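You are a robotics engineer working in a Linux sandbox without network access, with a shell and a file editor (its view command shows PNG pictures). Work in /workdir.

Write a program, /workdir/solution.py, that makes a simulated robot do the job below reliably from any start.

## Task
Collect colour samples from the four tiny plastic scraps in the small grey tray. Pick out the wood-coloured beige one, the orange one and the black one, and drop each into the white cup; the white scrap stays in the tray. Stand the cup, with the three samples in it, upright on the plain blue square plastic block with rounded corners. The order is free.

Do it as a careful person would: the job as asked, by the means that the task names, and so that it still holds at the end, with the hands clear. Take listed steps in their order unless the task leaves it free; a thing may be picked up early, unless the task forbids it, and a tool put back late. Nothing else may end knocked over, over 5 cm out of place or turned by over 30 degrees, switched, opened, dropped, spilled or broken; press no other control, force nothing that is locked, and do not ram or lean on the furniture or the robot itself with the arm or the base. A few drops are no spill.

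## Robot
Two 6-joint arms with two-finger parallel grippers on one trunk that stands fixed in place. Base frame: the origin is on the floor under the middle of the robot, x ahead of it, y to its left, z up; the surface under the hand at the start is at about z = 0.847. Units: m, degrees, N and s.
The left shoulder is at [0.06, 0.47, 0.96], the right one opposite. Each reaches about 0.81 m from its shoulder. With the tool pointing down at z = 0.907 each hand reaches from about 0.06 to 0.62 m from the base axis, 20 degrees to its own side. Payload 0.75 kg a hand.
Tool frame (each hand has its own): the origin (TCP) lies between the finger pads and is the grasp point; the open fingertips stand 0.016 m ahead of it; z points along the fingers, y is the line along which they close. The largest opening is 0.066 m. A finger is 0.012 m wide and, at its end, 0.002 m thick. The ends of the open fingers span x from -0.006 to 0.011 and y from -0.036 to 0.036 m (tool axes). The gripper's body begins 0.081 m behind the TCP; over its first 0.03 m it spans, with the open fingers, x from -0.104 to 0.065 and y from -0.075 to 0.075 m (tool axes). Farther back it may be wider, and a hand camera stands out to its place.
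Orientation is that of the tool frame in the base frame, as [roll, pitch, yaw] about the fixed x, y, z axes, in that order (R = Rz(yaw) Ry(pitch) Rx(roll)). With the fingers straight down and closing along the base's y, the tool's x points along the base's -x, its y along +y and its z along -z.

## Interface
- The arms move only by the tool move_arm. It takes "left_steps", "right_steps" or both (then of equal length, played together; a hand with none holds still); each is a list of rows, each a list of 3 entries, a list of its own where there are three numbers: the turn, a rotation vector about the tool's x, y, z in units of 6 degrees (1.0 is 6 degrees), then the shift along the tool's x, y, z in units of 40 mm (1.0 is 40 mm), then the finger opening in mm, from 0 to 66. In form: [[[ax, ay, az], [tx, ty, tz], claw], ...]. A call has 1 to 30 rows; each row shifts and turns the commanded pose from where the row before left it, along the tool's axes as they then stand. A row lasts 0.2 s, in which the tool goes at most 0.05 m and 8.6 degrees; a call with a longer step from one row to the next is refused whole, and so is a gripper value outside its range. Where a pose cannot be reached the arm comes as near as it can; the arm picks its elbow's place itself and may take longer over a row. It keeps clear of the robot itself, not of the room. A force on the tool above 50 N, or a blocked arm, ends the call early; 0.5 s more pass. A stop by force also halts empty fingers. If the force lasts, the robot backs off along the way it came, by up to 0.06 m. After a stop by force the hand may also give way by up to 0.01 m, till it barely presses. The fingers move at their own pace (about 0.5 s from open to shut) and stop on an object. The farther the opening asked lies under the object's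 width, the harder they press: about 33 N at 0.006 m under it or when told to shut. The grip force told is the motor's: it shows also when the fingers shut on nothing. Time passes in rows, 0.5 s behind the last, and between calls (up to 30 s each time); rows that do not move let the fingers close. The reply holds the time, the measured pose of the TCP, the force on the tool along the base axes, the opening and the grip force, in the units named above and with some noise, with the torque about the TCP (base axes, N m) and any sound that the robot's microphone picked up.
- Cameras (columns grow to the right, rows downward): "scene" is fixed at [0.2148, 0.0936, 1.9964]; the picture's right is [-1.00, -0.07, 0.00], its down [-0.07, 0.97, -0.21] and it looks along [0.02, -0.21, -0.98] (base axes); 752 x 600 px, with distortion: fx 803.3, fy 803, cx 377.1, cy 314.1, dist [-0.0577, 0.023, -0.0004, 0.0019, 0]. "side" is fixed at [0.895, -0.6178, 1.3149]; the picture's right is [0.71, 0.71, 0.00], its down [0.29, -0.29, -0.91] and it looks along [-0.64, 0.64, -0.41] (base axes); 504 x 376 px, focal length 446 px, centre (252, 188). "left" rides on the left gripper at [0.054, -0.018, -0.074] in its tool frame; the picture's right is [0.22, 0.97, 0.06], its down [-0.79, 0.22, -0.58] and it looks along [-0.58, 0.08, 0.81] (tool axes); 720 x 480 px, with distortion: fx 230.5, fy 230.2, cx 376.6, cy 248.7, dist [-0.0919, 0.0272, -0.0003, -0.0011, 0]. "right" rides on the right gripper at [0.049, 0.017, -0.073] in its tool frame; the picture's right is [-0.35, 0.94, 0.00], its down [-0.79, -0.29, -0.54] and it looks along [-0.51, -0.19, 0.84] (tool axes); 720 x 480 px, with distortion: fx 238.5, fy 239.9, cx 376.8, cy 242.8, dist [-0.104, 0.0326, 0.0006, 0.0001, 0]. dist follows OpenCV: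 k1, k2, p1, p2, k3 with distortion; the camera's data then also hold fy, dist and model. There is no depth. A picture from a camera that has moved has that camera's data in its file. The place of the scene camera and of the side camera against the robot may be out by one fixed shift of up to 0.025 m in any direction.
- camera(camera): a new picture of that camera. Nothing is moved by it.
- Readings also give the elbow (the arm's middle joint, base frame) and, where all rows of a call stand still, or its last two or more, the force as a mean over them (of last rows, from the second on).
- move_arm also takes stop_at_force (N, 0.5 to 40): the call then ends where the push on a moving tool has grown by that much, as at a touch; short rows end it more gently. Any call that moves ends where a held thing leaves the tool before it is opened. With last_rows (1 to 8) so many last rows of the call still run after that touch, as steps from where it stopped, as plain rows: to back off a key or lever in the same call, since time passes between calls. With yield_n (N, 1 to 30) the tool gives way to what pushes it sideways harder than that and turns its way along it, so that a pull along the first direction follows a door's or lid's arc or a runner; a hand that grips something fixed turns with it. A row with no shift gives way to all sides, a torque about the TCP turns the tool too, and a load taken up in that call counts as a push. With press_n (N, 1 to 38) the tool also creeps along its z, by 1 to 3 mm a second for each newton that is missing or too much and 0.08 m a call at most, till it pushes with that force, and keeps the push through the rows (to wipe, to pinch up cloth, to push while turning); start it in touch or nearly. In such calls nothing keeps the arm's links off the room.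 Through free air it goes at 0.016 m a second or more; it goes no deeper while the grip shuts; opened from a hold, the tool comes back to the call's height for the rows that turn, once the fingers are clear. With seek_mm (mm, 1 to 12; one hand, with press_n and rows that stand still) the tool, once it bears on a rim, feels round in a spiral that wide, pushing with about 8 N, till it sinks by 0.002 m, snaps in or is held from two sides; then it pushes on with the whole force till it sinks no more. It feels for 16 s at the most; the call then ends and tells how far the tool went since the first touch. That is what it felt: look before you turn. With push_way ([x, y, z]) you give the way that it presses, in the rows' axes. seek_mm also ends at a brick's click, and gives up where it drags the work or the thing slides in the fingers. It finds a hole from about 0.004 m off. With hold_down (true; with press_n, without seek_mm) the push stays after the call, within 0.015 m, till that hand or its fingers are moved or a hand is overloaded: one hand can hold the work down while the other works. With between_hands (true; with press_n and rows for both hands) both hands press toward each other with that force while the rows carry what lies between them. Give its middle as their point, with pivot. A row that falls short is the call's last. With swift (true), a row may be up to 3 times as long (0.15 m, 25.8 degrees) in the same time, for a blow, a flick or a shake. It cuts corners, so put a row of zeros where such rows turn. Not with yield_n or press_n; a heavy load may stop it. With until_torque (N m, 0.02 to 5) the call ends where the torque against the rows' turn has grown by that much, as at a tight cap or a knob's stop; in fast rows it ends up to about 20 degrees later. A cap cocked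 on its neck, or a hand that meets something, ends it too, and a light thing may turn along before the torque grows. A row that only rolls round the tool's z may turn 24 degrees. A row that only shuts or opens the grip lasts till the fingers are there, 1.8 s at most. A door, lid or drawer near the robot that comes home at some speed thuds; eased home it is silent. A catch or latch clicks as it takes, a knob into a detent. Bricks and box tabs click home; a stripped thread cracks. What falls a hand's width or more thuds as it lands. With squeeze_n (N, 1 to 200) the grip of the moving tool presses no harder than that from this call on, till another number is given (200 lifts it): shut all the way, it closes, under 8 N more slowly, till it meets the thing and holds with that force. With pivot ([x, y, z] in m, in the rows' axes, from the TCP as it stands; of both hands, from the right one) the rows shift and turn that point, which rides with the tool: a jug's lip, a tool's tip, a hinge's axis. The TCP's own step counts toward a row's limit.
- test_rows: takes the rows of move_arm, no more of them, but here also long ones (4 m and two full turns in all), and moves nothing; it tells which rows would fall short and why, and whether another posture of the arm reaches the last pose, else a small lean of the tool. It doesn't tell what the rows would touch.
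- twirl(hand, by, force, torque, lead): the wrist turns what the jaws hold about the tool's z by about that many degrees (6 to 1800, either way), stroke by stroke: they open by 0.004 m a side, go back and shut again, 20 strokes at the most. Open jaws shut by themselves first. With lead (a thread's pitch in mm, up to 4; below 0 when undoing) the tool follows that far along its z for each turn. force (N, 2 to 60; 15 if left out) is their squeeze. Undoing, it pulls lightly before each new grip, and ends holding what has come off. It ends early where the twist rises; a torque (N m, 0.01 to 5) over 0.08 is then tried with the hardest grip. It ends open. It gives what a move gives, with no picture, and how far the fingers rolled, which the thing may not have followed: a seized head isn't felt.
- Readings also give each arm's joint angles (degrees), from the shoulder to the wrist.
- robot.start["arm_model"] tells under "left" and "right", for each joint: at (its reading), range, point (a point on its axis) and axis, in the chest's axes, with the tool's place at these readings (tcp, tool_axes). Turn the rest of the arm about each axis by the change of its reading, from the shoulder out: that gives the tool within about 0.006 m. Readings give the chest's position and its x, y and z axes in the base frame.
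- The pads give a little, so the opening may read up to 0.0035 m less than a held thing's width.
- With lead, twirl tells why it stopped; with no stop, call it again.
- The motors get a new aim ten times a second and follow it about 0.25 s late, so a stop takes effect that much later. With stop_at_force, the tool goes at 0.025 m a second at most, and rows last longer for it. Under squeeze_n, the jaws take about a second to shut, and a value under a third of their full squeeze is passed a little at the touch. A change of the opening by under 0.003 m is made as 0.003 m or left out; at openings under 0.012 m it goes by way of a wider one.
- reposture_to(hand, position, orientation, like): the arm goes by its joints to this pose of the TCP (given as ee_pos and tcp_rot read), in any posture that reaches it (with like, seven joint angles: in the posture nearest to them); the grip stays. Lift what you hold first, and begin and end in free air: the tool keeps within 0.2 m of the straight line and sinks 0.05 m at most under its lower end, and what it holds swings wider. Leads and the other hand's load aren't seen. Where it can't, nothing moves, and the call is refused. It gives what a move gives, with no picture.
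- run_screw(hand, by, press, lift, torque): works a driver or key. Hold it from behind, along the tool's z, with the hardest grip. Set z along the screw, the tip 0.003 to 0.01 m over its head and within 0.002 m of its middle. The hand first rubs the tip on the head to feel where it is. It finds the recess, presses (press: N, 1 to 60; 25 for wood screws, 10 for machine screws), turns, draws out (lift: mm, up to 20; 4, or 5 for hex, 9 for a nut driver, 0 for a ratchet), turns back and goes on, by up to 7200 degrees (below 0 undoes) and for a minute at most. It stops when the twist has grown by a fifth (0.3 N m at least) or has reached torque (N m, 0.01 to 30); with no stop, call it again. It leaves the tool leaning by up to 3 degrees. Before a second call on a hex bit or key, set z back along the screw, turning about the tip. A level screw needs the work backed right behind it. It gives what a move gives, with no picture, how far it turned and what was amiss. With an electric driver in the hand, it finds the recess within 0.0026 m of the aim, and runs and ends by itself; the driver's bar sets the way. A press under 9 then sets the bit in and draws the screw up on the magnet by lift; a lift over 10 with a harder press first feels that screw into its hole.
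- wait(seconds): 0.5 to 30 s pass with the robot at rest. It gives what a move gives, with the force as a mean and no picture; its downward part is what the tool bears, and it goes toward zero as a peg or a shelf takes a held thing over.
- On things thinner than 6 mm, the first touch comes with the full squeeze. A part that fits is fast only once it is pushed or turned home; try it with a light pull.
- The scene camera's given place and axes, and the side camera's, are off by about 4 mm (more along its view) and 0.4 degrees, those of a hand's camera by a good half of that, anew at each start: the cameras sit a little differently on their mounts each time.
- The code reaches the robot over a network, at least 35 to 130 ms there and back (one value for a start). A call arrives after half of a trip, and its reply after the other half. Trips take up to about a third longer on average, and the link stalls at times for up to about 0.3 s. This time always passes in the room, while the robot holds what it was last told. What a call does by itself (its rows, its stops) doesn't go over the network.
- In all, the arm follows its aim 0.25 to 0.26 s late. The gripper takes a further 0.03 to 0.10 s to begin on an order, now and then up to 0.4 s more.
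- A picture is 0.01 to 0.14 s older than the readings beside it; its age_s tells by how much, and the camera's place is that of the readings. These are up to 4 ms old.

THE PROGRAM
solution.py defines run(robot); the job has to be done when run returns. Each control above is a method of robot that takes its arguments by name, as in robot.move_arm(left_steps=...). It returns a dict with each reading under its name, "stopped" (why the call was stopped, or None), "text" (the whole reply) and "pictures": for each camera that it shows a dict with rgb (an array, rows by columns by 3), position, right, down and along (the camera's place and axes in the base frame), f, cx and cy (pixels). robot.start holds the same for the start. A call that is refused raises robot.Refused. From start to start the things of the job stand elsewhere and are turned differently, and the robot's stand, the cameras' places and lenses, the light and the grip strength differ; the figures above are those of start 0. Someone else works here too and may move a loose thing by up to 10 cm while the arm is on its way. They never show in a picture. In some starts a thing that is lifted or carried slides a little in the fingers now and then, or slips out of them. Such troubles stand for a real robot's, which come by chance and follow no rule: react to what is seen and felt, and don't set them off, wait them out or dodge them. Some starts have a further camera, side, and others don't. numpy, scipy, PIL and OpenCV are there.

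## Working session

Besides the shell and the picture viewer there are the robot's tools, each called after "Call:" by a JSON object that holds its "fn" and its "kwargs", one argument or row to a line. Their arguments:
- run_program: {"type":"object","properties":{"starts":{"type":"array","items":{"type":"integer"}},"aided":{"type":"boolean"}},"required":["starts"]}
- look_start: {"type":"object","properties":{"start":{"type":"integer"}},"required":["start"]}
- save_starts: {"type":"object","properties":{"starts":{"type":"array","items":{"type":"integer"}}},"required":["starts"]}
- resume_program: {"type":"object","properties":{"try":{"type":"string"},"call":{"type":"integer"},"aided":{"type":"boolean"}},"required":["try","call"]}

Start 0 reads:
t: 0.0
left_ee_pos: [0.3964, 0.4696, 1.1032]
left_tcp_rot: [179.9, -0.6, -179.9]
left_contact_force: [-0.2, -0.4, -0.2]
left_torque: [-0.02, -0.04, -0.01]
left_gripper_width: 0.066
left_gripper_force: 0.0
left_joint angles: [0.1, -3.4, 0.0, 85.8, -0.1, 98.3, 0.1]
left_elbow: [0.1011, 0.4699, 1.263]
right_ee_pos: [0.3549, -0.3919, 1.1074]
right_tcp_rot: [-179.8, -0.7, -179.9]
right_contact_force: [-0.8, -0.4, 0.7]
right_torque: [-0.02, -0.01, 0.0]
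right_gripper_width: 0.066
right_gripper_force: 0.0
right_joint angles: [14.8, -9.2, 0.0, 91.2, 0.0, 98.8, 14.7]
right_elbow: [0.0699, -0.4668, 1.2662]
chest position: [-0.0001, 0.0001, 0.96]
chest axes: [[1.0, 0.0, 0.0], [0.0, 1.0, 0.0], [0.0, 0.0, 1.0]]
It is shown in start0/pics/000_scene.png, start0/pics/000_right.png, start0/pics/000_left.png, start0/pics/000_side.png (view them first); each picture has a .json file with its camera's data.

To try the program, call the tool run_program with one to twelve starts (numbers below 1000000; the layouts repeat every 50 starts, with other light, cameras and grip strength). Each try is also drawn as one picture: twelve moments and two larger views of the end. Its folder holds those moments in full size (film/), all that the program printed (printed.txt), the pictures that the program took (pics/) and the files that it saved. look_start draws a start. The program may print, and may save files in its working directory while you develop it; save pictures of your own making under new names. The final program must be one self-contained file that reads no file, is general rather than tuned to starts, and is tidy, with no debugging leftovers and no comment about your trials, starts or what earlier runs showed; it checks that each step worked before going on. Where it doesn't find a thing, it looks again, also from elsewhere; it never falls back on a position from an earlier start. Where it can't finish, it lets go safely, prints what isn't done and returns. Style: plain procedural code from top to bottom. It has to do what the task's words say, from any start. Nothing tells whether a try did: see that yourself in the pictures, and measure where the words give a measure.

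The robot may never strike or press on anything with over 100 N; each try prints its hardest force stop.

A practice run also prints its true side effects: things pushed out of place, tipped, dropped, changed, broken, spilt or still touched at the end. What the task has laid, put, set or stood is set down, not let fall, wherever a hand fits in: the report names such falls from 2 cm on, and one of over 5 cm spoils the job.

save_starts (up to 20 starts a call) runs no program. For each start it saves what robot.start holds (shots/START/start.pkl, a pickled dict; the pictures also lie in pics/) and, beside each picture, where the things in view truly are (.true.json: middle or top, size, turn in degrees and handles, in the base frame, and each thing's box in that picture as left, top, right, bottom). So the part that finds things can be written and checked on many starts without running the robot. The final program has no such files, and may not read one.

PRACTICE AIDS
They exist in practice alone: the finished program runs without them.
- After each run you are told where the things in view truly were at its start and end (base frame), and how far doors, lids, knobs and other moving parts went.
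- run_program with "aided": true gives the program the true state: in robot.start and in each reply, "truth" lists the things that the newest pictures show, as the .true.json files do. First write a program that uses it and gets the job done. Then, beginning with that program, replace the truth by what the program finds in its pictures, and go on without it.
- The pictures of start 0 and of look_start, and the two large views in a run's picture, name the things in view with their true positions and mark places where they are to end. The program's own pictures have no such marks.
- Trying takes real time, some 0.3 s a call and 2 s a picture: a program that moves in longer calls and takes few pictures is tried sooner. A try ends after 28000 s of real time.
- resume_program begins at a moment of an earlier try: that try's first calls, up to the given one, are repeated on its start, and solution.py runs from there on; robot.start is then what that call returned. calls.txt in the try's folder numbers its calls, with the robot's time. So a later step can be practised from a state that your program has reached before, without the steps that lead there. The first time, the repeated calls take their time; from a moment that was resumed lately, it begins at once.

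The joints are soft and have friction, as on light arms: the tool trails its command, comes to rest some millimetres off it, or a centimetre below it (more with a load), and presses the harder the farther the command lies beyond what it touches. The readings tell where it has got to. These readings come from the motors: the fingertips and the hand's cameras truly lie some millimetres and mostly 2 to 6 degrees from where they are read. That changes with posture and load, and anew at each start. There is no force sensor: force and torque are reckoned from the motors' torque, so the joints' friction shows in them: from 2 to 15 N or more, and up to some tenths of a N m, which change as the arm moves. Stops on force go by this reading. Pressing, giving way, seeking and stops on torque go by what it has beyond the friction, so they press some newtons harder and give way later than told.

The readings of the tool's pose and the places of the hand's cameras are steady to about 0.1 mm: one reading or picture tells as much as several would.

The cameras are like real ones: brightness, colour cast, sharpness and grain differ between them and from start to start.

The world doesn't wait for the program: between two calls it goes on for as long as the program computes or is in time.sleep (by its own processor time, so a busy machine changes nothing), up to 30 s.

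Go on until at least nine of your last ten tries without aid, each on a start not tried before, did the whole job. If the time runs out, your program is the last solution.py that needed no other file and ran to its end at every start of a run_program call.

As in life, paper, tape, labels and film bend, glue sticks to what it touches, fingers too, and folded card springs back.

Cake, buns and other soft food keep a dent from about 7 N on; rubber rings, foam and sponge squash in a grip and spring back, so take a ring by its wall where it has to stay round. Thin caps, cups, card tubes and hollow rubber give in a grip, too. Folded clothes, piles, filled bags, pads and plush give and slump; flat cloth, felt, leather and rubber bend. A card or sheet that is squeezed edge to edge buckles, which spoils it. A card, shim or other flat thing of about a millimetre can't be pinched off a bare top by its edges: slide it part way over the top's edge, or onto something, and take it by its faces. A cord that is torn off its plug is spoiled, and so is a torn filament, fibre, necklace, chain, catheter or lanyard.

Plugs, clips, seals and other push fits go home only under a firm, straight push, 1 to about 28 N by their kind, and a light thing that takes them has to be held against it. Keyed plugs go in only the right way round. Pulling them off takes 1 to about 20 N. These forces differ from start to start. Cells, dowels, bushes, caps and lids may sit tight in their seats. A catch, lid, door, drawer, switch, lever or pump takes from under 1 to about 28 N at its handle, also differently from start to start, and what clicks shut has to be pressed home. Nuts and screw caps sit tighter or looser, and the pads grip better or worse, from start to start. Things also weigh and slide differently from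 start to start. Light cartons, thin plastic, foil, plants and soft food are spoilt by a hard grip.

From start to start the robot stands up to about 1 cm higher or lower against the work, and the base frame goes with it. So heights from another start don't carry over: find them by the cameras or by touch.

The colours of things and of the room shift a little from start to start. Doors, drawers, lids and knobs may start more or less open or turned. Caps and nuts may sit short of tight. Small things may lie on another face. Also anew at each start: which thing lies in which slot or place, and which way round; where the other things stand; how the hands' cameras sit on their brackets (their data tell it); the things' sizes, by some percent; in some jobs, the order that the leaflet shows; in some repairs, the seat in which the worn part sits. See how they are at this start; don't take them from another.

```bash
cd /workdir && ls -laR . | head -50 && cat start0/pics/*.json; nproc; free -g; python3 -c "import cv2, numpy, scipy; print(cv2.__version__, numpy.__version__, scipy.__version__)"
```

```text
.:
total 16
drwxr-xr-x  4 agent agent 4096 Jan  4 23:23 .
drwxr-xr-x 22 root  root  4096 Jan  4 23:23 ..
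drwxr-xr-x  2 agent agent 4096 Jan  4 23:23 pics
drwxr-xr-x  3 agent agent 4096 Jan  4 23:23 start0

./pics:
total 8
drwxr-xr-x 2 agent agent 4096 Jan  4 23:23 .
drwxr-xr-x 4 agent agent 4096 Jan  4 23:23 ..

./start0:
total 12
drwxr-xr-x 3 agent agent 4096 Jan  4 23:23 .
drwxr-xr-x 4 agent agent 4096 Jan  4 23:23 ..
drwxr-xr-x 2 agent agent 4096 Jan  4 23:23 pics

./start0/pics:
total 1948
drwxr-xr-x 2 agent agent   4096 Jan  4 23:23 .
drwxr-xr-x 3 agent agent   4096 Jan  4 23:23 ..
-rw-r--r-- 1 agent agent    276 Jan  1  1970 000_left.json
-rw-r--r-- 1 agent agent 514599 Jan  1  1970 000_left.png
-rw-r--r-- 1 agent agent    276 Jan  1  1970 000_right.json
-rw-r--r-- 1 agent agent 528751 Jan  1  1970 000_right.png
-rw-r--r-- 1 agent agent    277 Jan  1  1970 000_scene.json
-rw-r--r-- 1 agent agent 621700 Jan  1  1970 000_scene.png
-rw-r--r-- 1 agent agent    196 Jan  1  1970 000_side.json
-rw-r--r-- 1 agent agent 297871 Jan  1  1970 000_side.png
{"position": [0.3433, 0.4522, 1.1781], "right": [-0.2249, 0.9728, -0.0564], "down": [0.791, 0.216, 0.5723], "along": [0.569, 0.0841, -0.8181], "f": 230.5, "cx": 376.6, "cy": 248.7, "fy": 230.2, "dist": [-0.0919, 0.0272, -0.0003, -0.0011, 0], "model": "radial", "age_s": 0.124}{"position": [0.3078, -0.3741, 1.1819], "right": [0.3469, 0.9379, -0.0044], "down": [0.7935, -0.2909, 0.5345], "along": [0.5001, -0.189, -0.8452], "f": 238.5, "cx": 376.8, "cy": 242.8, "fy": 239.9, "dist": [-0.104, 0.0326, 0.0006, 0.0001, 0], "model": "radial", "age_s": 0.13}{"position": [0.2148, 0.0936, 1.9964], "right": [-0.9974, -0.0717, 0.0], "down": [-0.0701, 0.9749, -0.2113], "along": [0.0152, -0.2108, -0.9774], "f": 803.3, "cx": 377.1, "cy": 314.1, "fy": 803.0, "dist": [-0.0577, 0.023, -0.0004, 0.0019, 0], "model": "radial", "age_s": 0.131}{"position":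 [0.895, -0.6178, 1.3149], "right": [0.7064, 0.7079, 0.0], "down": [0.2919, -0.2913, -0.911], "along": [-0.6449, 0.6435, -0.4124], "f": 445.9, "cx": 252.0, "cy": 188.0, "age_s": 0.124}2
               total        used        free      shared  buff/cache   available
Mem:               3           0           3           0           0           3
Swap:              0           0           0
4.12.0 2.3.5 1.16.1
```

View /workdir/start0/pics/000_scene.png

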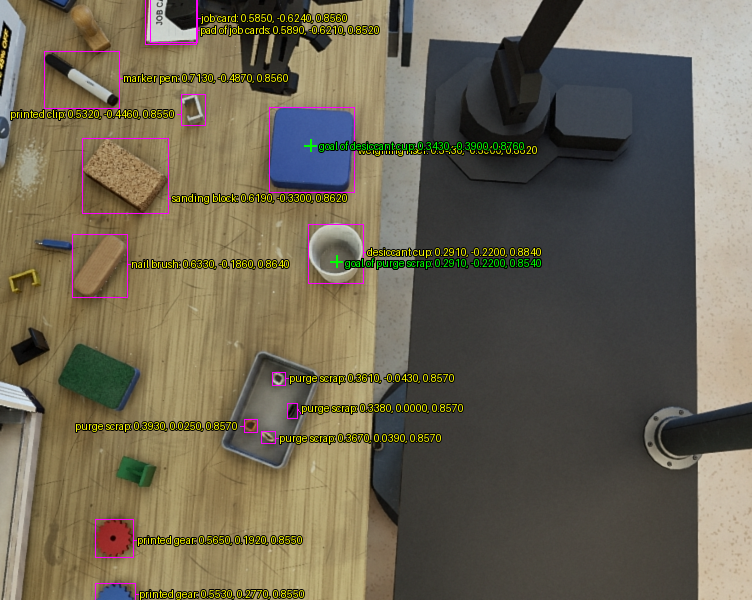

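View /workdir/start0/pics/000_right.png

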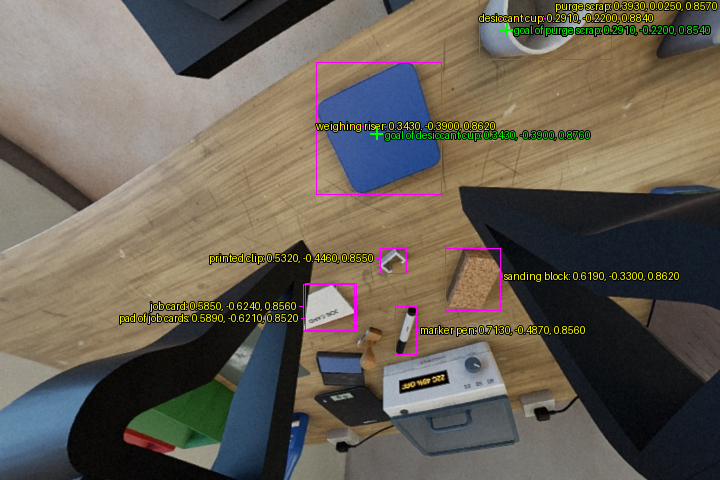

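View /workdir/start0/pics/000_left.png

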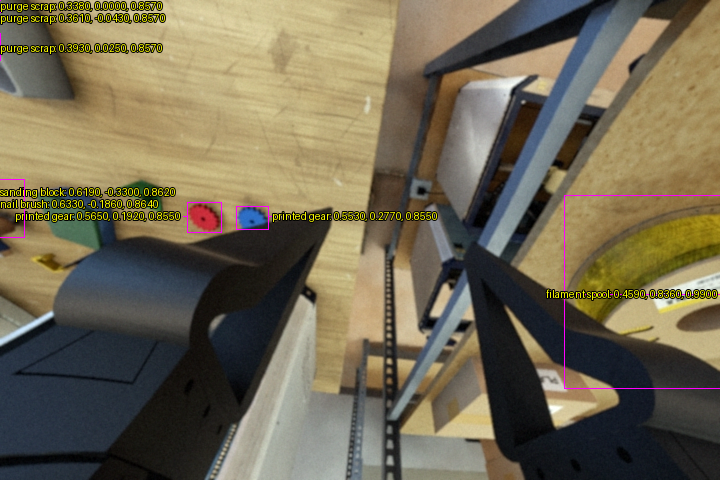

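View /workdir/start0/pics/000_side.png

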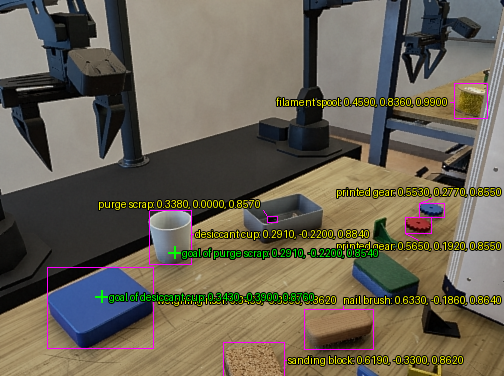

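Call:
{"fn": "save_starts", "kwargs": {
  "starts": [0,1,2,3,4,5,6,7,8,9,10,11,12,13,14,15,16,17,18,19]
}}

```text
shots/0: start.pkl, pics/000_scene.true.json, pics/000_right.true.json, pics/000_left.true.json, pics/000_side.true.json
shots/1: start.pkl, pics/000_scene.true.json, pics/000_right.true.json, pics/000_left.true.json, pics/000_side.true.json
shots/2: start.pkl, pics/000_scene.true.json, pics/000_right.true.json, pics/000_left.true.json, pics/000_side.true.json
shots/3: start.pkl, pics/000_scene.true.json, pics/000_right.true.json, pics/000_left.true.json, pics/000_side.true.json
shots/4: start.pkl, pics/000_scene.true.json, pics/000_right.true.json, pics/000_left.true.json, pics/000_side.true.json
shots/5: start.pkl, pics/000_scene.true.json, pics/000_right.true.json, pics/000_left.true.json, pics/000_side.true.json
shots/6: start.pkl, pics/000_scene.true.json, pics/000_right.true.json, pics/000_left.true.json, pics/000_side.true.json
shots/7: start.pkl, pics/000_scene.true.json, pics/000_right.true.json, pics/000_left.true.json, pics/000_side.true.json
shots/8: start.pkl, pics/000_scene.true.json, pics/000_right.true.json, pics/000_left.true.json, pics/000_side.true.json
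shots/9: start.pkl, pics/000_scene.true.json, pics/000_right.true.json, pics/000_left.true.json, pics/000_side.true.json
shots/10: start.pkl, pics/000_scene.true.json, pics/000_right.true.json, pics/000_left.true.json, pics/000_side.true.json
shots/11: start.pkl, 
shots/12: start.pkl, pics/000_scene.true.json, pics/000_right.true.json, pics/000_left.true.json, pics/000_side.true.json
shots/13: start.pkl, pics/000_scene.true.json, pics/000_right.true.json, pics/000_left.true.json, pics/000_side.true.json
shots/14: start.pkl, pics/000_scene.true.json, pics/000_right.true.json, pics/000_left.true.json, pics/000_side.true.json
shots/15: start.pkl, pics/000_scene.true.json, pics/000_right.true.json, pics/000_left.true.json, pics/000_side.true.json
shots/16: start.pkl, pics/000_scene.true.json, pics/000_right.true.json, pics/000_left.true.json, pics/000_side.true.json
shots/17: start.pkl, pics/000_scene.true.json, pics/000_right.true.json, pics/000_left.true.json, pics/000_side.true.json
shots/18: start.pkl, pics/000_scene.true.json, pics/000_right.true.json, pics/000_left.true.json, pics/000_side.true.json
shots/19: start.pkl, pics/000_scene.true.json, pics/000_right.true.json, pics/000_left.true.json, pics/000_side.true.json
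```

```bash
cd /workdir && ls -R shots/0 shots/11; cat shots/0/pics/000_scene.true.json; echo; python3 -c "
import pickle
s=pickle.load(open('shots/0/start.pkl','rb'))
for k,v in s.items():
    if k=='pictures':
        for c,p in v.items():
            print(c,{a:(b if a!='rgb' else b.shape) for a,b in p.items()})
    else: print(k,v)
s=pickle.load(open('shots/11/start.pkl','rb'))
print(s.keys()); print(s['text'])
"
```

```text
shots/0:
pics
start.pkl

shots/0/pics:
000_left.json
000_left.png
000_left.true.json
000_right.json
000_right.png
000_right.true.json
000_scene.json
000_scene.png
000_scene.true.json
000_side.json
000_side.png
000_side.true.json

shots/11:
pics
start.pkl

shots/11/pics:
000_left.json
000_left.png
000_right.json
000_right.png
000_scene.json
000_scene.png
000_side.json
000_side.png
{"time_s": 0.0, "things": [{"name": "purge scrap", "centre": [0.367, 0.039, 0.857], "size": [0.017, 0.017, 0.013], "yaw": 103.0, "tilt": 0, "foot_top_z": [0.851, 0.864], "box": [261, 431, 275, 443]}, {"name": "desiccant cup", "centre": [0.291, -0.22, 0.884], "size": [0.075, 0.073, 0.074], "yaw": -45.0, "tilt": 0, "foot_top_z": [0.847, 0.921], "box": [308, 224, 363, 283]}, {"name": "purge scrap", "centre": [0.393, 0.025, 0.857], "size": [0.017, 0.017, 0.013], "yaw": 157.0, "tilt": 0, "foot_top_z": [0.851, 0.864], "box": [244, 419, 257, 432]}, {"name": "purge scrap", "centre": [0.338, 0.0, 0.857], "size": [0.017, 0.017, 0.013], "yaw": -157.0, "tilt": 0, "foot_top_z": [0.851, 0.864], "box": [287, 403, 297, 418]}, {"name": "weighing riser", "top": [0.343, -0.39, 0.876], "size": [0.119, 0.119], "yaw": -4.0}, {"name": "weighing riser", "centre": [0.343, -0.39, 0.862], "size": [0.119, 0.119, 0.029], "yaw": 0.0, "tilt": 0, "foot_top_z": [0.847, 0.876], "box": [269, 107, 354, 192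]}, {"name": "printed clip", "centre": [0.532, -0.446, 0.855], "size": [0.039, 0.023, 0.016], "yaw": 113.0, "tilt": 0, "foot_top_z": [0.847, 0.863], "box": [181, 94, 205, 125]}, {"name": "printed gear", "centre": [0.553, 0.277, 0.855], "size": [0.049, 0.049, 0.015], "yaw": -93.0, "tilt": 180, "foot_top_z": [0.847, 0.862], "box": [95, 583, 135, 623]}, {"name": "sanding block", "centre": [0.619, -0.33, 0.862], "size": [0.11, 0.062, 0.03], "yaw": -29.0, "tilt": 0, "foot_top_z": [0.847, 0.877], "box": [82, 138, 168, 213]}, {"name": "filament spool", "centre": [0.459, 0.836, 0.99], "size": [0.2, 0.2, 0.066], "yaw": -33.0, "tilt": 0, "foot_top_z": [0.957, 1.023]}, {"name": "printed gear", "centre": [0.565, 0.192, 0.855], "size": [0.049, 0.049, 0.015], "yaw": -76.0, "tilt": 180, "foot_top_z": [0.847, 0.862], "box": [95, 519, 133, 557]}, {"name": "job card", "centre": [0.585, -0.624, 0.856], "size": [0.127, 0.074, 0.0], "yaw": -83.0, "tilt": 0, "foot_top_z": [0.856, 0.857], "box": [150, -4, 197, 42]}, {"name": "pad of job cards", "centre": [0.589, -0.621, 0.852], "size": [0.12, 0.077, 0.009], "yaw": -85.0, "tilt": 0, "foot_top_z": [0.847, 0.856], "box": [145, -4, 196, 44]}, {"name": "nail brush", "centre": [0.633, -0.186, 0.864], "size": [0.095, 0.036, 0.034], "yaw": -117.0, "tilt": 0, "foot_top_z": [0.847, 0.881], "box": [72, 234, 127, 297]}, {"name": "purge scrap", "centre": [0.361, -0.043, 0.857], "size": [0.017, 0.017, 0.013], "yaw": -107.0, "tilt": 0, "foot_top_z": [0.851, 0.864], "box": [272, 372, 285, 385]}, {"name": "marker pen", "centre": [0.713, -0.487, 0.856], "size": [0.135, 0.02, 0.018], "yaw": -30.0, "tilt": 0, "foot_top_z": [0.847, 0.865], "box": [44, 51, 119, 108]}]}
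stopped None
text t: 0.0
left_ee_pos: [0.3964, 0.4696, 1.1032]
left_tcp_rot: [179.9, -0.6, -179.9]
left_contact_force: [-0.2, -0.4, -0.2]
left_torque: [-0.02, -0.04, -0.01]
left_gripper_width: 0.066
left_gripper_force: 0.0
left_joint angles: [0.1, -3.4, 0.0, 85.8, -0.1, 98.3, 0.1]
left_elbow: [0.1011, 0.4699, 1.263]
right_ee_pos: [0.3549, -0.3919, 1.1074]
right_tcp_rot: [-179.8, -0.7, -179.9]
right_contact_force: [-0.8, -0.4, 0.7]
right_torque: [-0.02, -0.01, 0.0]
right_gripper_width: 0.066
right_gripper_force: 0.0
right_joint angles: [14.8, -9.2, 0.0, 91.2, 0.0, 98.8, 14.7]
right_elbow: [0.0699, -0.4668, 1.2662]
chest position: [-0.0001, 0.0001, 0.96]
chest axes: [[1.0, 0.0, 0.0], [0.0, 1.0, 0.0], [0.0, 0.0, 1.0]]
t 0.0
left_ee_pos [0.3964, 0.4696, 1.1032]
left_tcp_rot [179.9, -0.6, -179.9]
left_contact_force [-0.2, -0.4, -0.2]
left_torque [-0.02, -0.04, -0.01]
left_gripper_width 0.066
left_gripper_force 0.0
left_joint angles [0.1, -3.4, 0.0, 85.8, -0.1, 98.3, 0.1]
left_elbow [0.1011, 0.4699, 1.263]
right_ee_pos [0.3549, -0.3919, 1.1074]
right_tcp_rot [-179.8, -0.7, -179.9]
right_contact_force [-0.8, -0.4, 0.7]
right_torque [-0.02, -0.01, 0.0]
right_gripper_width 0.066
right_gripper_force 0.0
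right_joint angles [14.8, -9.2, 0.0, 91.2, 0.0, 98.8, 14.7]
right_elbow [0.0699, -0.4668, 1.2662]
chest position [-0.0001, 0.0001, 0.96]
chest axes [[1.0, 0.0, 0.0], [0.0, 1.0, 0.0], [0.0, 0.0, 1.0]]
scene {'position': array([0.2148, 0.0936, 1.9964]), 'right': array([-0.9974, -0.0717,  0.    ]), 'down': array([-0.0701,  0.9749, -0.2113]), 'along': array([ 0.0152, -0.2108, -0.9774]), 'f': 803.3, 'cx': 377.1, 'cy': 314.1, 'fy': 803.0, 'dist': array([-0.0577,  0.023 , -0.0004,  0.0019,  0.    ]), 'model': 'radial', 'age_s': 0.131, 'rgb': (600, 752, 3)}
right {'position': array([ 0.3078, -0.3741,  1.1819]), 'right': array([ 0.3469,  0.9379, -0.0044]), 'down': array([ 0.7935, -0.2909,  0.5345]), 'along': array([ 0.5001, -0.189 , -0.8452]), 'f': 238.5, 'cx': 376.8, 'cy': 242.8, 'fy': 239.9, 'dist': array([-1.04e-01,  3.26e-02,  6.00e-04,  1.00e-04,  0.00e+00]), 'model': 'radial', 'age_s': 0.13, 'rgb': (480, 720, 3)}
left {'position': array([0.3433, 0.4522, 1.1781]), 'right': array([-0.2249,  0.9728, -0.0564]), 'down': array([0.791 , 0.216 , 0.5723]), 'along': array([ 0.569 ,  0.0841, -0.8181]), 'f': 230.5, 'cx': 376.6, 'cy': 248.7, 'fy': 230.2, 'dist': array([-0.0919,  0.0272, -0.0003, -0.0011,  0.    ]), 'model': 'radial', 'age_s': 0.124, 'rgb': (480, 720, 3)}
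side {'position': array([ 0.895 , -0.6178,  1.3149]), 'right': array([0.7064, 0.7079, 0.    ]), 'down': array([ 0.2919, -0.2913, -0.911 ]), 'along': array([-0.6449,  0.6435, -0.4124]), 'f': 445.9, 'cx': 252.0, 'cy': 188.0, 'age_s': 0.124, 'rgb': (376, 504, 3)}
arm_model {'left': {'at': [0.13, -3.44, 0.0, 85.83, -0.1, 98.29, 0.15], 'range': [[-175.0, 175.0], [-104.0, 70.0], [0.0, 0.0], [2.0, 178.0], [-175.0, 175.0], [-105.0, 126.0], [-175.0, 175.0]], 'point': [[0.06, 0.47, -0.0481], [0.06, 0.47, 0.0], [0.06, 0.47, 0.0], [0.1014, 0.4699, 0.303], [0.2997, 0.4695, 0.3295], [0.3988, 0.4693, 0.3428], [0.3975, 0.4694, 0.238]], 'axis': [[0.0, 0.0, -1.0], [0.0022, 1.0, 0.0], [0.0, 0.0, 0.0], [0.0022, 1.0, 0.0], [-0.9912, 0.0022, -0.1324], [0.002, 1.0, 0.0018], [0.0118, -0.0018, 0.9999]], 'slides': [False, False, False, False, False, False, False], 'tcp': [0.3965, 0.4696, 0.143], 'tool_axes': [[-0.9999, -0.0015, 0.011], [-0.0014, 1.0, 0.0019], [-0.011, 0.0018, -0.9999]]}, 'right': {'at': [14.83, -9.21, 0.0, 91.21, 0.04, 98.76, 14.68], 'range': [[-175.0, 175.0], [-104.0, 70.0], [0.0, 0.0], [2.0, 178.0], [-175.0, 175.0], [-105.0, 126.0], [-175.0, 175.0]], 'point': [[0.06, -0.47, -0.048], [0.06, -0.47, 0.0], [0.06, -0.47, 0.0], [0.0704, -0.4672, 0.3057], [0.2618, -0.4165, 0.3335], [0.3576, -0.3912, 0.3474], [0.3562, -0.3915, 0.2427]], 'axis': [[0.0, 0.0, 1.0], [-0.256, 0.9667, 0.0], [0.0, 0.0, 0.0], [-0.256, 0.9667, 0.0], [0.9573, 0.2535, 0.1392], [-0.2561, 0.9667, 0.0006], [-0.013, -0.0028, -0.9999]], 'slides': [False, False, False, False, False, False, False], 'tcp': [0.3551, -0.3918, 0.1477], 'tool_axes': [[-0.9999, -0.002, 0.0122], [-0.002, 1.0, -0.0028], [-0.0122, -0.0028, -0.9999]]}}
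dict_keys(['stopped', 'text', 't', 'left_ee_pos', 'left_tcp_rot', 'left_contact_force', 'left_torque', 'left_gripper_width', 'left_gripper_force', 'left_joint angles', 'left_elbow', 'right_ee_pos', 'right_tcp_rot', 'right_contact_force', 'right_torque', 'right_gripper_width', 'right_gripper_force', 'right_joint angles', 'right_elbow', 'chest position', 'chest axes', 'pictures', 'arm_model'])
t: 0.0
left_ee_pos: [0.2847, 0.0581, 1.1214]
left_tcp_rot: [179.3, -0.3, 180.0]
left_contact_force: [1.0, -1.9, 3.0]
left_torque: [0.07, 0.01, -0.01]
left_gripper_width: 0.0661
left_gripper_force: 0.0
left_joint angles: [61.4, 30.2, 0.0, 33.7, 0.0, 116.9, 61.3]
left_elbow: [0.1571, 0.292, 1.1888]
right_ee_pos: [0.2909, -0.2021, 1.1225]
right_tcp_rot: [-179.5, -0.4, -179.9]
right_contact_force: [1.5, 0.3, -0.3]
right_torque: [-0.05, -0.03, 0.04]
right_gripper_width: 0.0661
right_gripper_force: 0.0
right_joint angles: [49.2, 0.6, 0.0, 77.3, 0.0, 102.8, 49.1]
right_elbow: [0.101, -0.4221, 1.259]
chest position: [0.0, -0.0, 0.9601]
chest axes: [[1.0, 0.0, 0.0], [0.0, 1.0, 0.0], [0.0, 0.0, 1.0]]
```

Call:
{"fn": "save_starts", "kwargs": {
  "starts": [20,21,22,23,24,25,26,27,28,29,30,31,32,33,34,35,36,37,38,39]
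}}

```text
shots/20: start.pkl, pics/000_scene.true.json, pics/000_right.true.json, pics/000_left.true.json, pics/000_side.true.json
shots/21: start.pkl, pics/000_scene.true.json, pics/000_right.true.json, pics/000_left.true.json, pics/000_side.true.json
shots/22: start.pkl, pics/000_scene.true.json, pics/000_right.true.json, pics/000_left.true.json, pics/000_side.true.json
shots/23: start.pkl, pics/000_scene.true.json, pics/000_right.true.json, pics/000_left.true.json, pics/000_side.true.json
shots/24: start.pkl, pics/000_scene.true.json, pics/000_right.true.json, pics/000_left.true.json, pics/000_side.true.json
shots/25: start.pkl, pics/000_scene.true.json, pics/000_right.true.json, pics/000_left.true.json, pics/000_side.true.json
shots/26: start.pkl, pics/000_scene.true.json, pics/000_right.true.json, pics/000_left.true.json, pics/000_side.true.json
shots/27: start.pkl, pics/000_scene.true.json, pics/000_right.true.json, pics/000_left.true.json, pics/000_side.true.json
shots/28: start.pkl, pics/000_scene.true.json, pics/000_right.true.json, pics/000_left.true.json, pics/000_side.true.json
shots/29: start.pkl, pics/000_scene.true.json, pics/000_right.true.json, pics/000_left.true.json, pics/000_side.true.json
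shots/30: start.pkl, pics/000_scene.true.json, pics/000_right.true.json, pics/000_left.true.json, pics/000_side.true.json
shots/31: start.pkl, pics/000_scene.true.json, pics/000_right.true.json, pics/000_left.true.json, pics/000_side.true.json
shots/32: start.pkl, pics/000_scene.true.json, pics/000_right.true.json, pics/000_left.true.json, pics/000_side.true.json
shots/33: start.pkl, pics/000_scene.true.json, pics/000_right.true.json, pics/000_left.true.json, pics/000_side.true.json
shots/34: start.pkl, pics/000_scene.true.json, pics/000_right.true.json, pics/000_left.true.json, pics/000_side.true.json
shots/35: start.pkl, pics/000_scene.true.json, pics/000_right.true.json, pics/000_left.true.json, pics/000_side.true.json
shots/36: start.pkl, pics/000_scene.true.json, pics/000_right.true.json, pics/000_left.true.json, pics/000_side.true.json
shots/37: start.pkl, pics/000_scene.true.json, pics/000_right.true.json, pics/000_left.true.json, pics/000_side.true.json
shots/38: start.pkl, pics/000_scene.true.json, pics/000_right.true.json, pics/000_left.true.json, pics/000_side.true.json
shots/39: start.pkl, pics/000_scene.true.json, pics/000_right.true.json, pics/000_left.true.json, pics/000_side.true.json
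```

```bash
cd /workdir && mkdir -p dev view && cat > dev/montage.py <<'E'
import pickle,sys,cv2,numpy as np
def load(s): return pickle.load(open(f'/workdir/shots/{s}/start.pkl','rb'))
def grid(ims,n):
    h,w=ims[0].shape[:2]
    while len(ims)%n: ims.append(np.zeros_like(ims[0]))
    return np.vstack([np.hstack(ims[i:i+n]) for i in range(0,len(ims),n)])
if __name__=='__main__':
    cam=sys.argv[1]; a,b=int(sys.argv[2]),int(sys.argv[3])
    ims=[]
    for s in range(a,b):
        p=load(s)['pictures']
        im=p[cam]['rgb'][:,:,::-1].copy()
        im=cv2.resize(im,None,fx=.6,fy=.6,interpolation=cv2.INTER_AREA)
        cv2.putText(im,str(s),(5,20),0,.7,(0,255,255),2)
        ims.append(im)
    cv2.imwrite('/workdir/view/m.png',grid(ims,4))
E
python3 dev/montage.py scene 0 12
```

```text
(no output)
```

View /workdir/view/m.png

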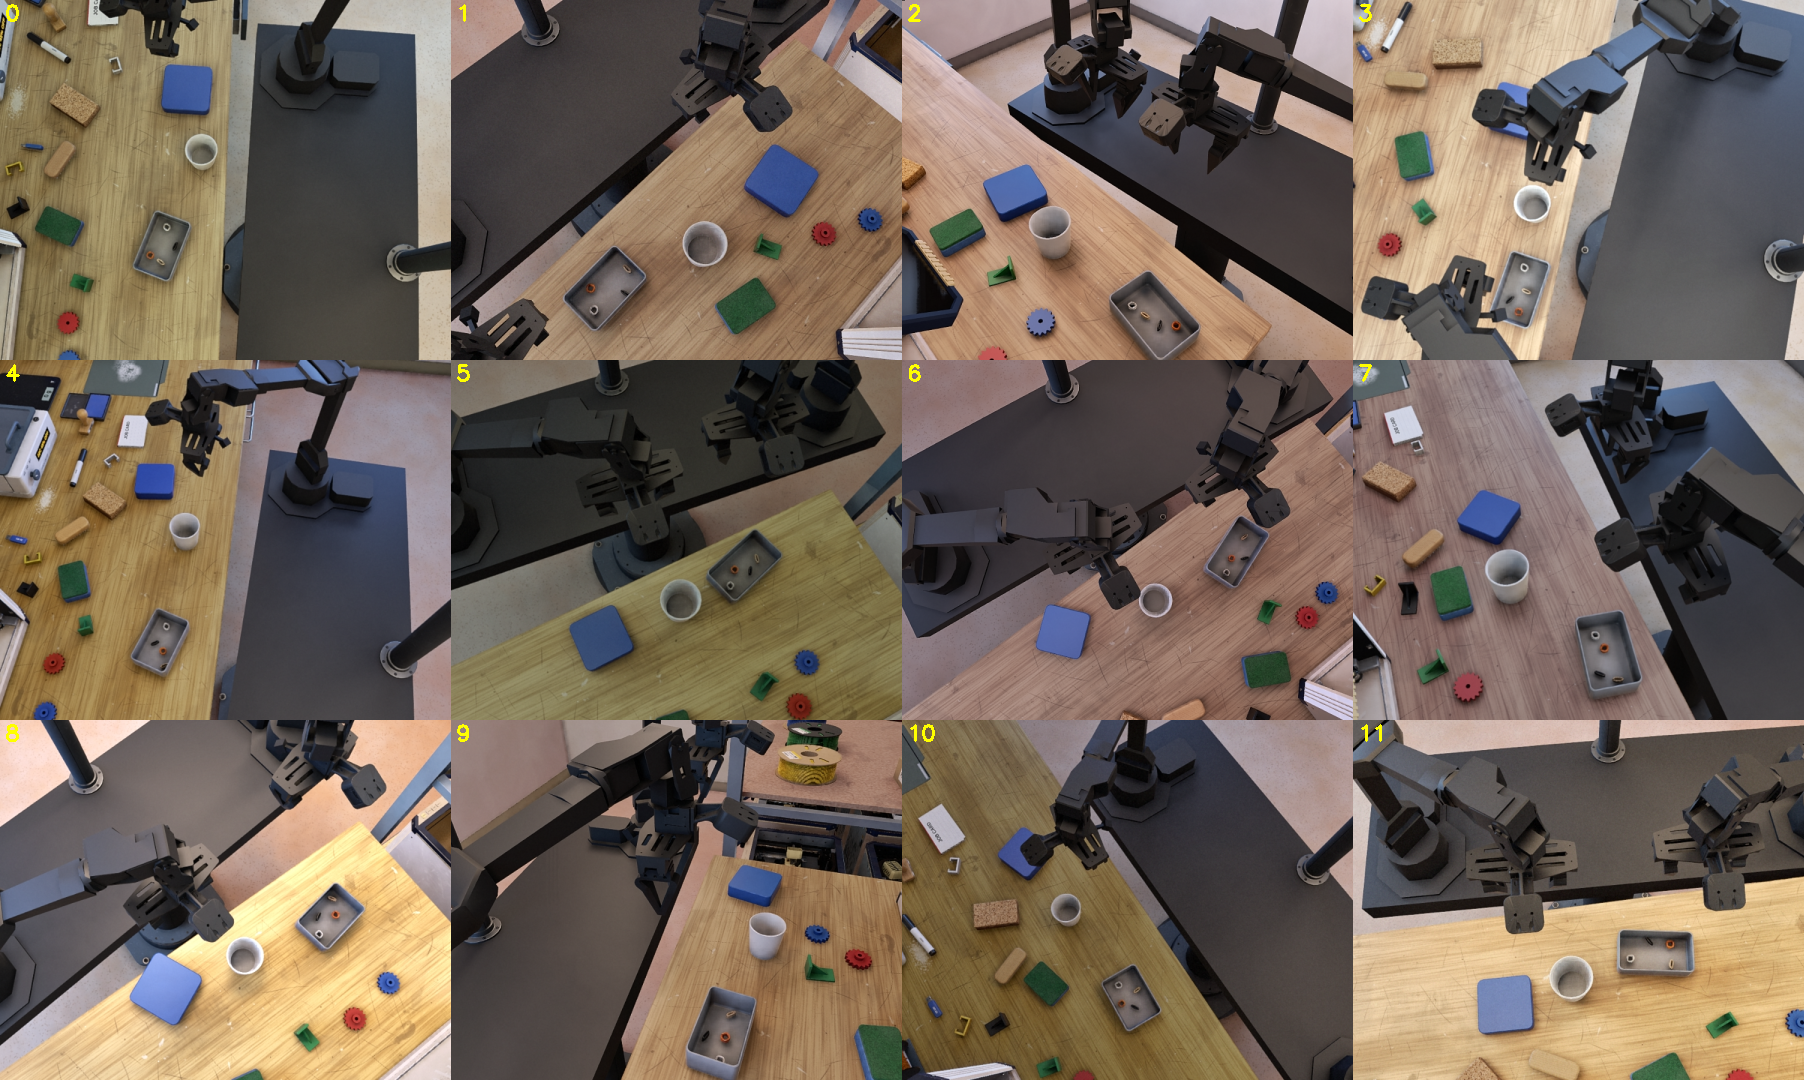

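```bash
cd /workdir && python3 dev/montage.py scene 12 28 && cat > dev/stats.py <<'E'
import json,pickle,os,numpy as np
for s in range(40):
    st=pickle.load(open(f'/workdir/shots/{s}/start.pkl','rb'))
    f=f'/workdir/shots/{s}/pics/000_scene.true.json'
    p=st['pictures']
    line=f"{s} side={'side' in p} cam={np.round(p['scene']['position'],2)} f={p['scene']['f']:.0f} L={np.round(st['left_ee_pos'],2)} R={np.round(st['right_ee_pos'],2)}"
    if os.path.exists(f):
        T=json.load(open(f))['things']
        cup=[t for t in T if t['name']=='desiccant cup'];blk=[t for t in T if t['name']=='weighing riser' and 'centre' in t]
        sc=[t for t in T if t['name']=='purge scrap']
        line+=f"\n    cup {cup[0]['centre'][:2]} {cup[0]['size']} y{cup[0]['yaw']:.0f} z{cup[0]['foot_top_z'][0]} blk {blk[0]['centre'][:2]} {blk[0]['size'][1:]} sc {np.round(np.mean([t['centre'] for t in sc],0),3)} {sc[0]['size']} n={len(sc)}"
    print(line)
E
python3 dev/stats.py
```

```text
0 side=True cam=[0.21 0.09 2.  ] f=803 L=[0.4  0.47 1.1 ] R=[ 0.35 -0.39  1.11]
    cup [0.291, -0.22] [0.075, 0.073, 0.074] y-45 z0.847 blk [0.343, -0.39] [0.119, 0.029] sc [0.365 0.005 0.857] [0.017, 0.017, 0.013] n=4
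1 side=True cam=[ 0.49 -0.23  1.79] f=795 L=[0.29 0.05 1.11] R=[ 0.37 -0.4   1.12]
    cup [0.421, -0.079] [0.081, 0.079, 0.08] y160 z0.85 blk [0.427, 0.133] [0.112, 0.029] sc [ 0.359 -0.26   0.86 ] [0.017, 0.017, 0.013] n=4
2 side=True cam=[0.73 0.31 1.6 ] f=719 L=[0.28 0.07 1.11] R=[ 0.26 -0.13  1.11]
    cup [0.432, -0.134] [0.08, 0.078, 0.079] y-60 z0.847 blk [0.394, -0.299] [0.115, 0.029] sc [0.43  0.119 0.857] [0.015, 0.015, 0.011] n=4
3 side=True cam=[0.19 0.17 1.82] f=768 L=[0.34 0.25 1.11] R=[ 0.29 -0.04  1.1 ]
    cup [0.33, 0.029] [0.072, 0.07, 0.071] y25 z0.849 blk [0.43, -0.169] [0.106, 0.031] sc [0.312 0.202 0.859] [0.016, 0.016, 0.012] n=4
4 side=True cam=[0.18 0.37 1.95] f=760 L=[0.3  0.47 1.16] R=[ 0.32 -0.27  1.15]
    cup [0.362, -0.226] [0.078, 0.076, 0.077] y87 z0.854 blk [0.489, -0.394] [0.107, 0.032] sc [0.356 0.074 0.864] [0.016, 0.016, 0.012] n=4
5 side=True cam=[ 0.56 -0.14  1.75] f=714 L=[0.26 0.13 1.14] R=[ 0.28 -0.08  1.11]
    cup [0.409, -0.044] [0.08, 0.078, 0.079] y153 z0.845 blk [0.416, -0.216] [0.102, 0.029] sc [0.386 0.11  0.855] [0.016, 0.016, 0.012] n=4
6 side=True cam=[ 0.39 -0.13  1.83] f=682 L=[0.27 0.12 1.11] R=[ 0.26 -0.13  1.11]
    cup [0.384, -0.078] [0.072, 0.07, 0.071] y74 z0.857 blk [0.34, -0.287] [0.102, 0.03] sc [0.395 0.141 0.867] [0.015, 0.015, 0.011] n=4
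7 side=True cam=[0.51 0.41 1.67] f=787 L=[0.26 0.13 1.11] R=[ 0.27 -0.11  1.11]
    cup [0.476, -0.078] [0.081, 0.079, 0.081] y33 z0.844 blk [0.482, -0.263] [0.106, 0.029] sc [0.348 0.116 0.854] [0.016, 0.016, 0.012] n=4
8 side=True cam=[ 0.47 -0.16  1.79] f=696 L=[0.28 0.21 1.15] R=[ 0.28 -0.08  1.11]
    cup [0.405, -0.015] [0.076, 0.074, 0.076] y-89 z0.851 blk [0.343, -0.18] [0.118, 0.031] sc [0.456 0.194 0.861] [0.017, 0.017, 0.013] n=4
9 side=True cam=[ 0.38 -0.56  1.46] f=666 L=[0.26 0.13 1.14] R=[ 0.27 -0.12  1.11]
    cup [0.418, 0.063] [0.072, 0.07, 0.071] y-85 z0.853 blk [0.382, 0.269] [0.108, 0.031] sc [ 0.363 -0.167  0.863] [0.015, 0.015, 0.011] n=4
10 side=True cam=[0.45 0.1  2.01] f=772 L=[0.4  0.47 1.1 ] R=[ 0.32 -0.27  1.1 ]
    cup [0.409, -0.246] [0.072, 0.07, 0.072] y-1 z0.846 blk [0.418, -0.451] [0.108, 0.031] sc [0.394 0.008 0.856] [0.017, 0.017, 0.013] n=4
11 side=True cam=[ 0.58 -0.14  1.78] f=750 L=[0.28 0.06 1.12] R=[ 0.29 -0.2   1.12]
12 side=True cam=[0.56 0.24 1.95] f=772 L=[0.4  0.47 1.12] R=[ 0.34 -0.39  1.12]
    cup [0.412, -0.251] [0.079, 0.077, 0.078] y38 z0.855 blk [0.304, -0.45] [0.102, 0.03] sc [0.37  0.049 0.865] [0.016, 0.016, 0.012] n=3
13 side=True cam=[0.51 0.11 1.77] f=753 L=[0.31 0.17 1.14] R=[ 0.28 -0.08  1.11]
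    cup [0.538, 0.004] [0.071, 0.069, 0.07] y8 z0.859 blk [0.452, -0.103] [0.116, 0.029] sc [0.526 0.178 0.869] [0.015, 0.015, 0.011] n=4
14 side=True cam=[0.54 0.   1.78] f=738 L=[0.26 0.12 1.12] R=[ 0.27 -0.1   1.15]
    cup [0.402, -0.049] [0.077, 0.075, 0.077] y-94 z0.855 blk [0.307, -0.259] [0.119, 0.028] sc [0.42  0.126 0.864] [0.016, 0.016, 0.012] n=4
15 side=True cam=[0.72 0.14 1.67] f=769 L=[0.27 0.12 1.14] R=[ 0.27 -0.1   1.11]
    cup [0.346, -0.137] [0.075, 0.073, 0.074] y3 z0.848 blk [0.347, -0.277] [0.107, 0.029] sc [0.359 0.165 0.859] [0.016, 0.016, 0.012] n=4
16 side=True cam=[ 0.55 -0.08  1.85] f=795 L=[0.3  0.19 1.11] R=[ 0.28 -0.08  1.11]
    cup [0.465, -0.005] [0.081, 0.079, 0.08] y-34 z0.843 blk [0.476, -0.341] [0.114, 0.031] sc [0.386 0.156 0.852] [0.015, 0.015, 0.011] n=4
17 side=True cam=[0.71 0.35 1.53] f=689 L=[0.3  0.18 1.11] R=[ 0.27 -0.11  1.14]
    cup [0.475, -0.036] [0.076, 0.074, 0.075] y-90 z0.852 blk [0.294, -0.269] [0.118, 0.028] sc [0.376 0.127 0.862] [0.015, 0.015, 0.011] n=4
18 side=True cam=[-0.03 -0.2   1.96] f=801 L=[0.4  0.47 1.1 ] R=[ 0.31 -0.38  1.11]
    cup [0.421, -0.266] [0.074, 0.072, 0.073] y-37 z0.85 blk [0.291, -0.476] [0.103, 0.031] sc [ 0.374 -0.012  0.86 ] [0.015, 0.015, 0.012] n=4Traceback (most recent call last):
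  File "/workdir/dev/stats.py", line 11, in <module>
    line+=f"\n    cup {cup[0]['centre'][:2]} {cup[0]['size']} y{cup[0]['yaw']:.0f} z{cup[0]['foot_top_z'][0]} blk {blk[0]['centre'][:2]} {blk[0]['size'][1:]} sc {np.round(np.mean([t['centre'] for t in sc],0),3)} {sc[0]['size']} n={len(sc)}"
                                                                                                                   ~~~^^^
IndexError: list index out of range
```

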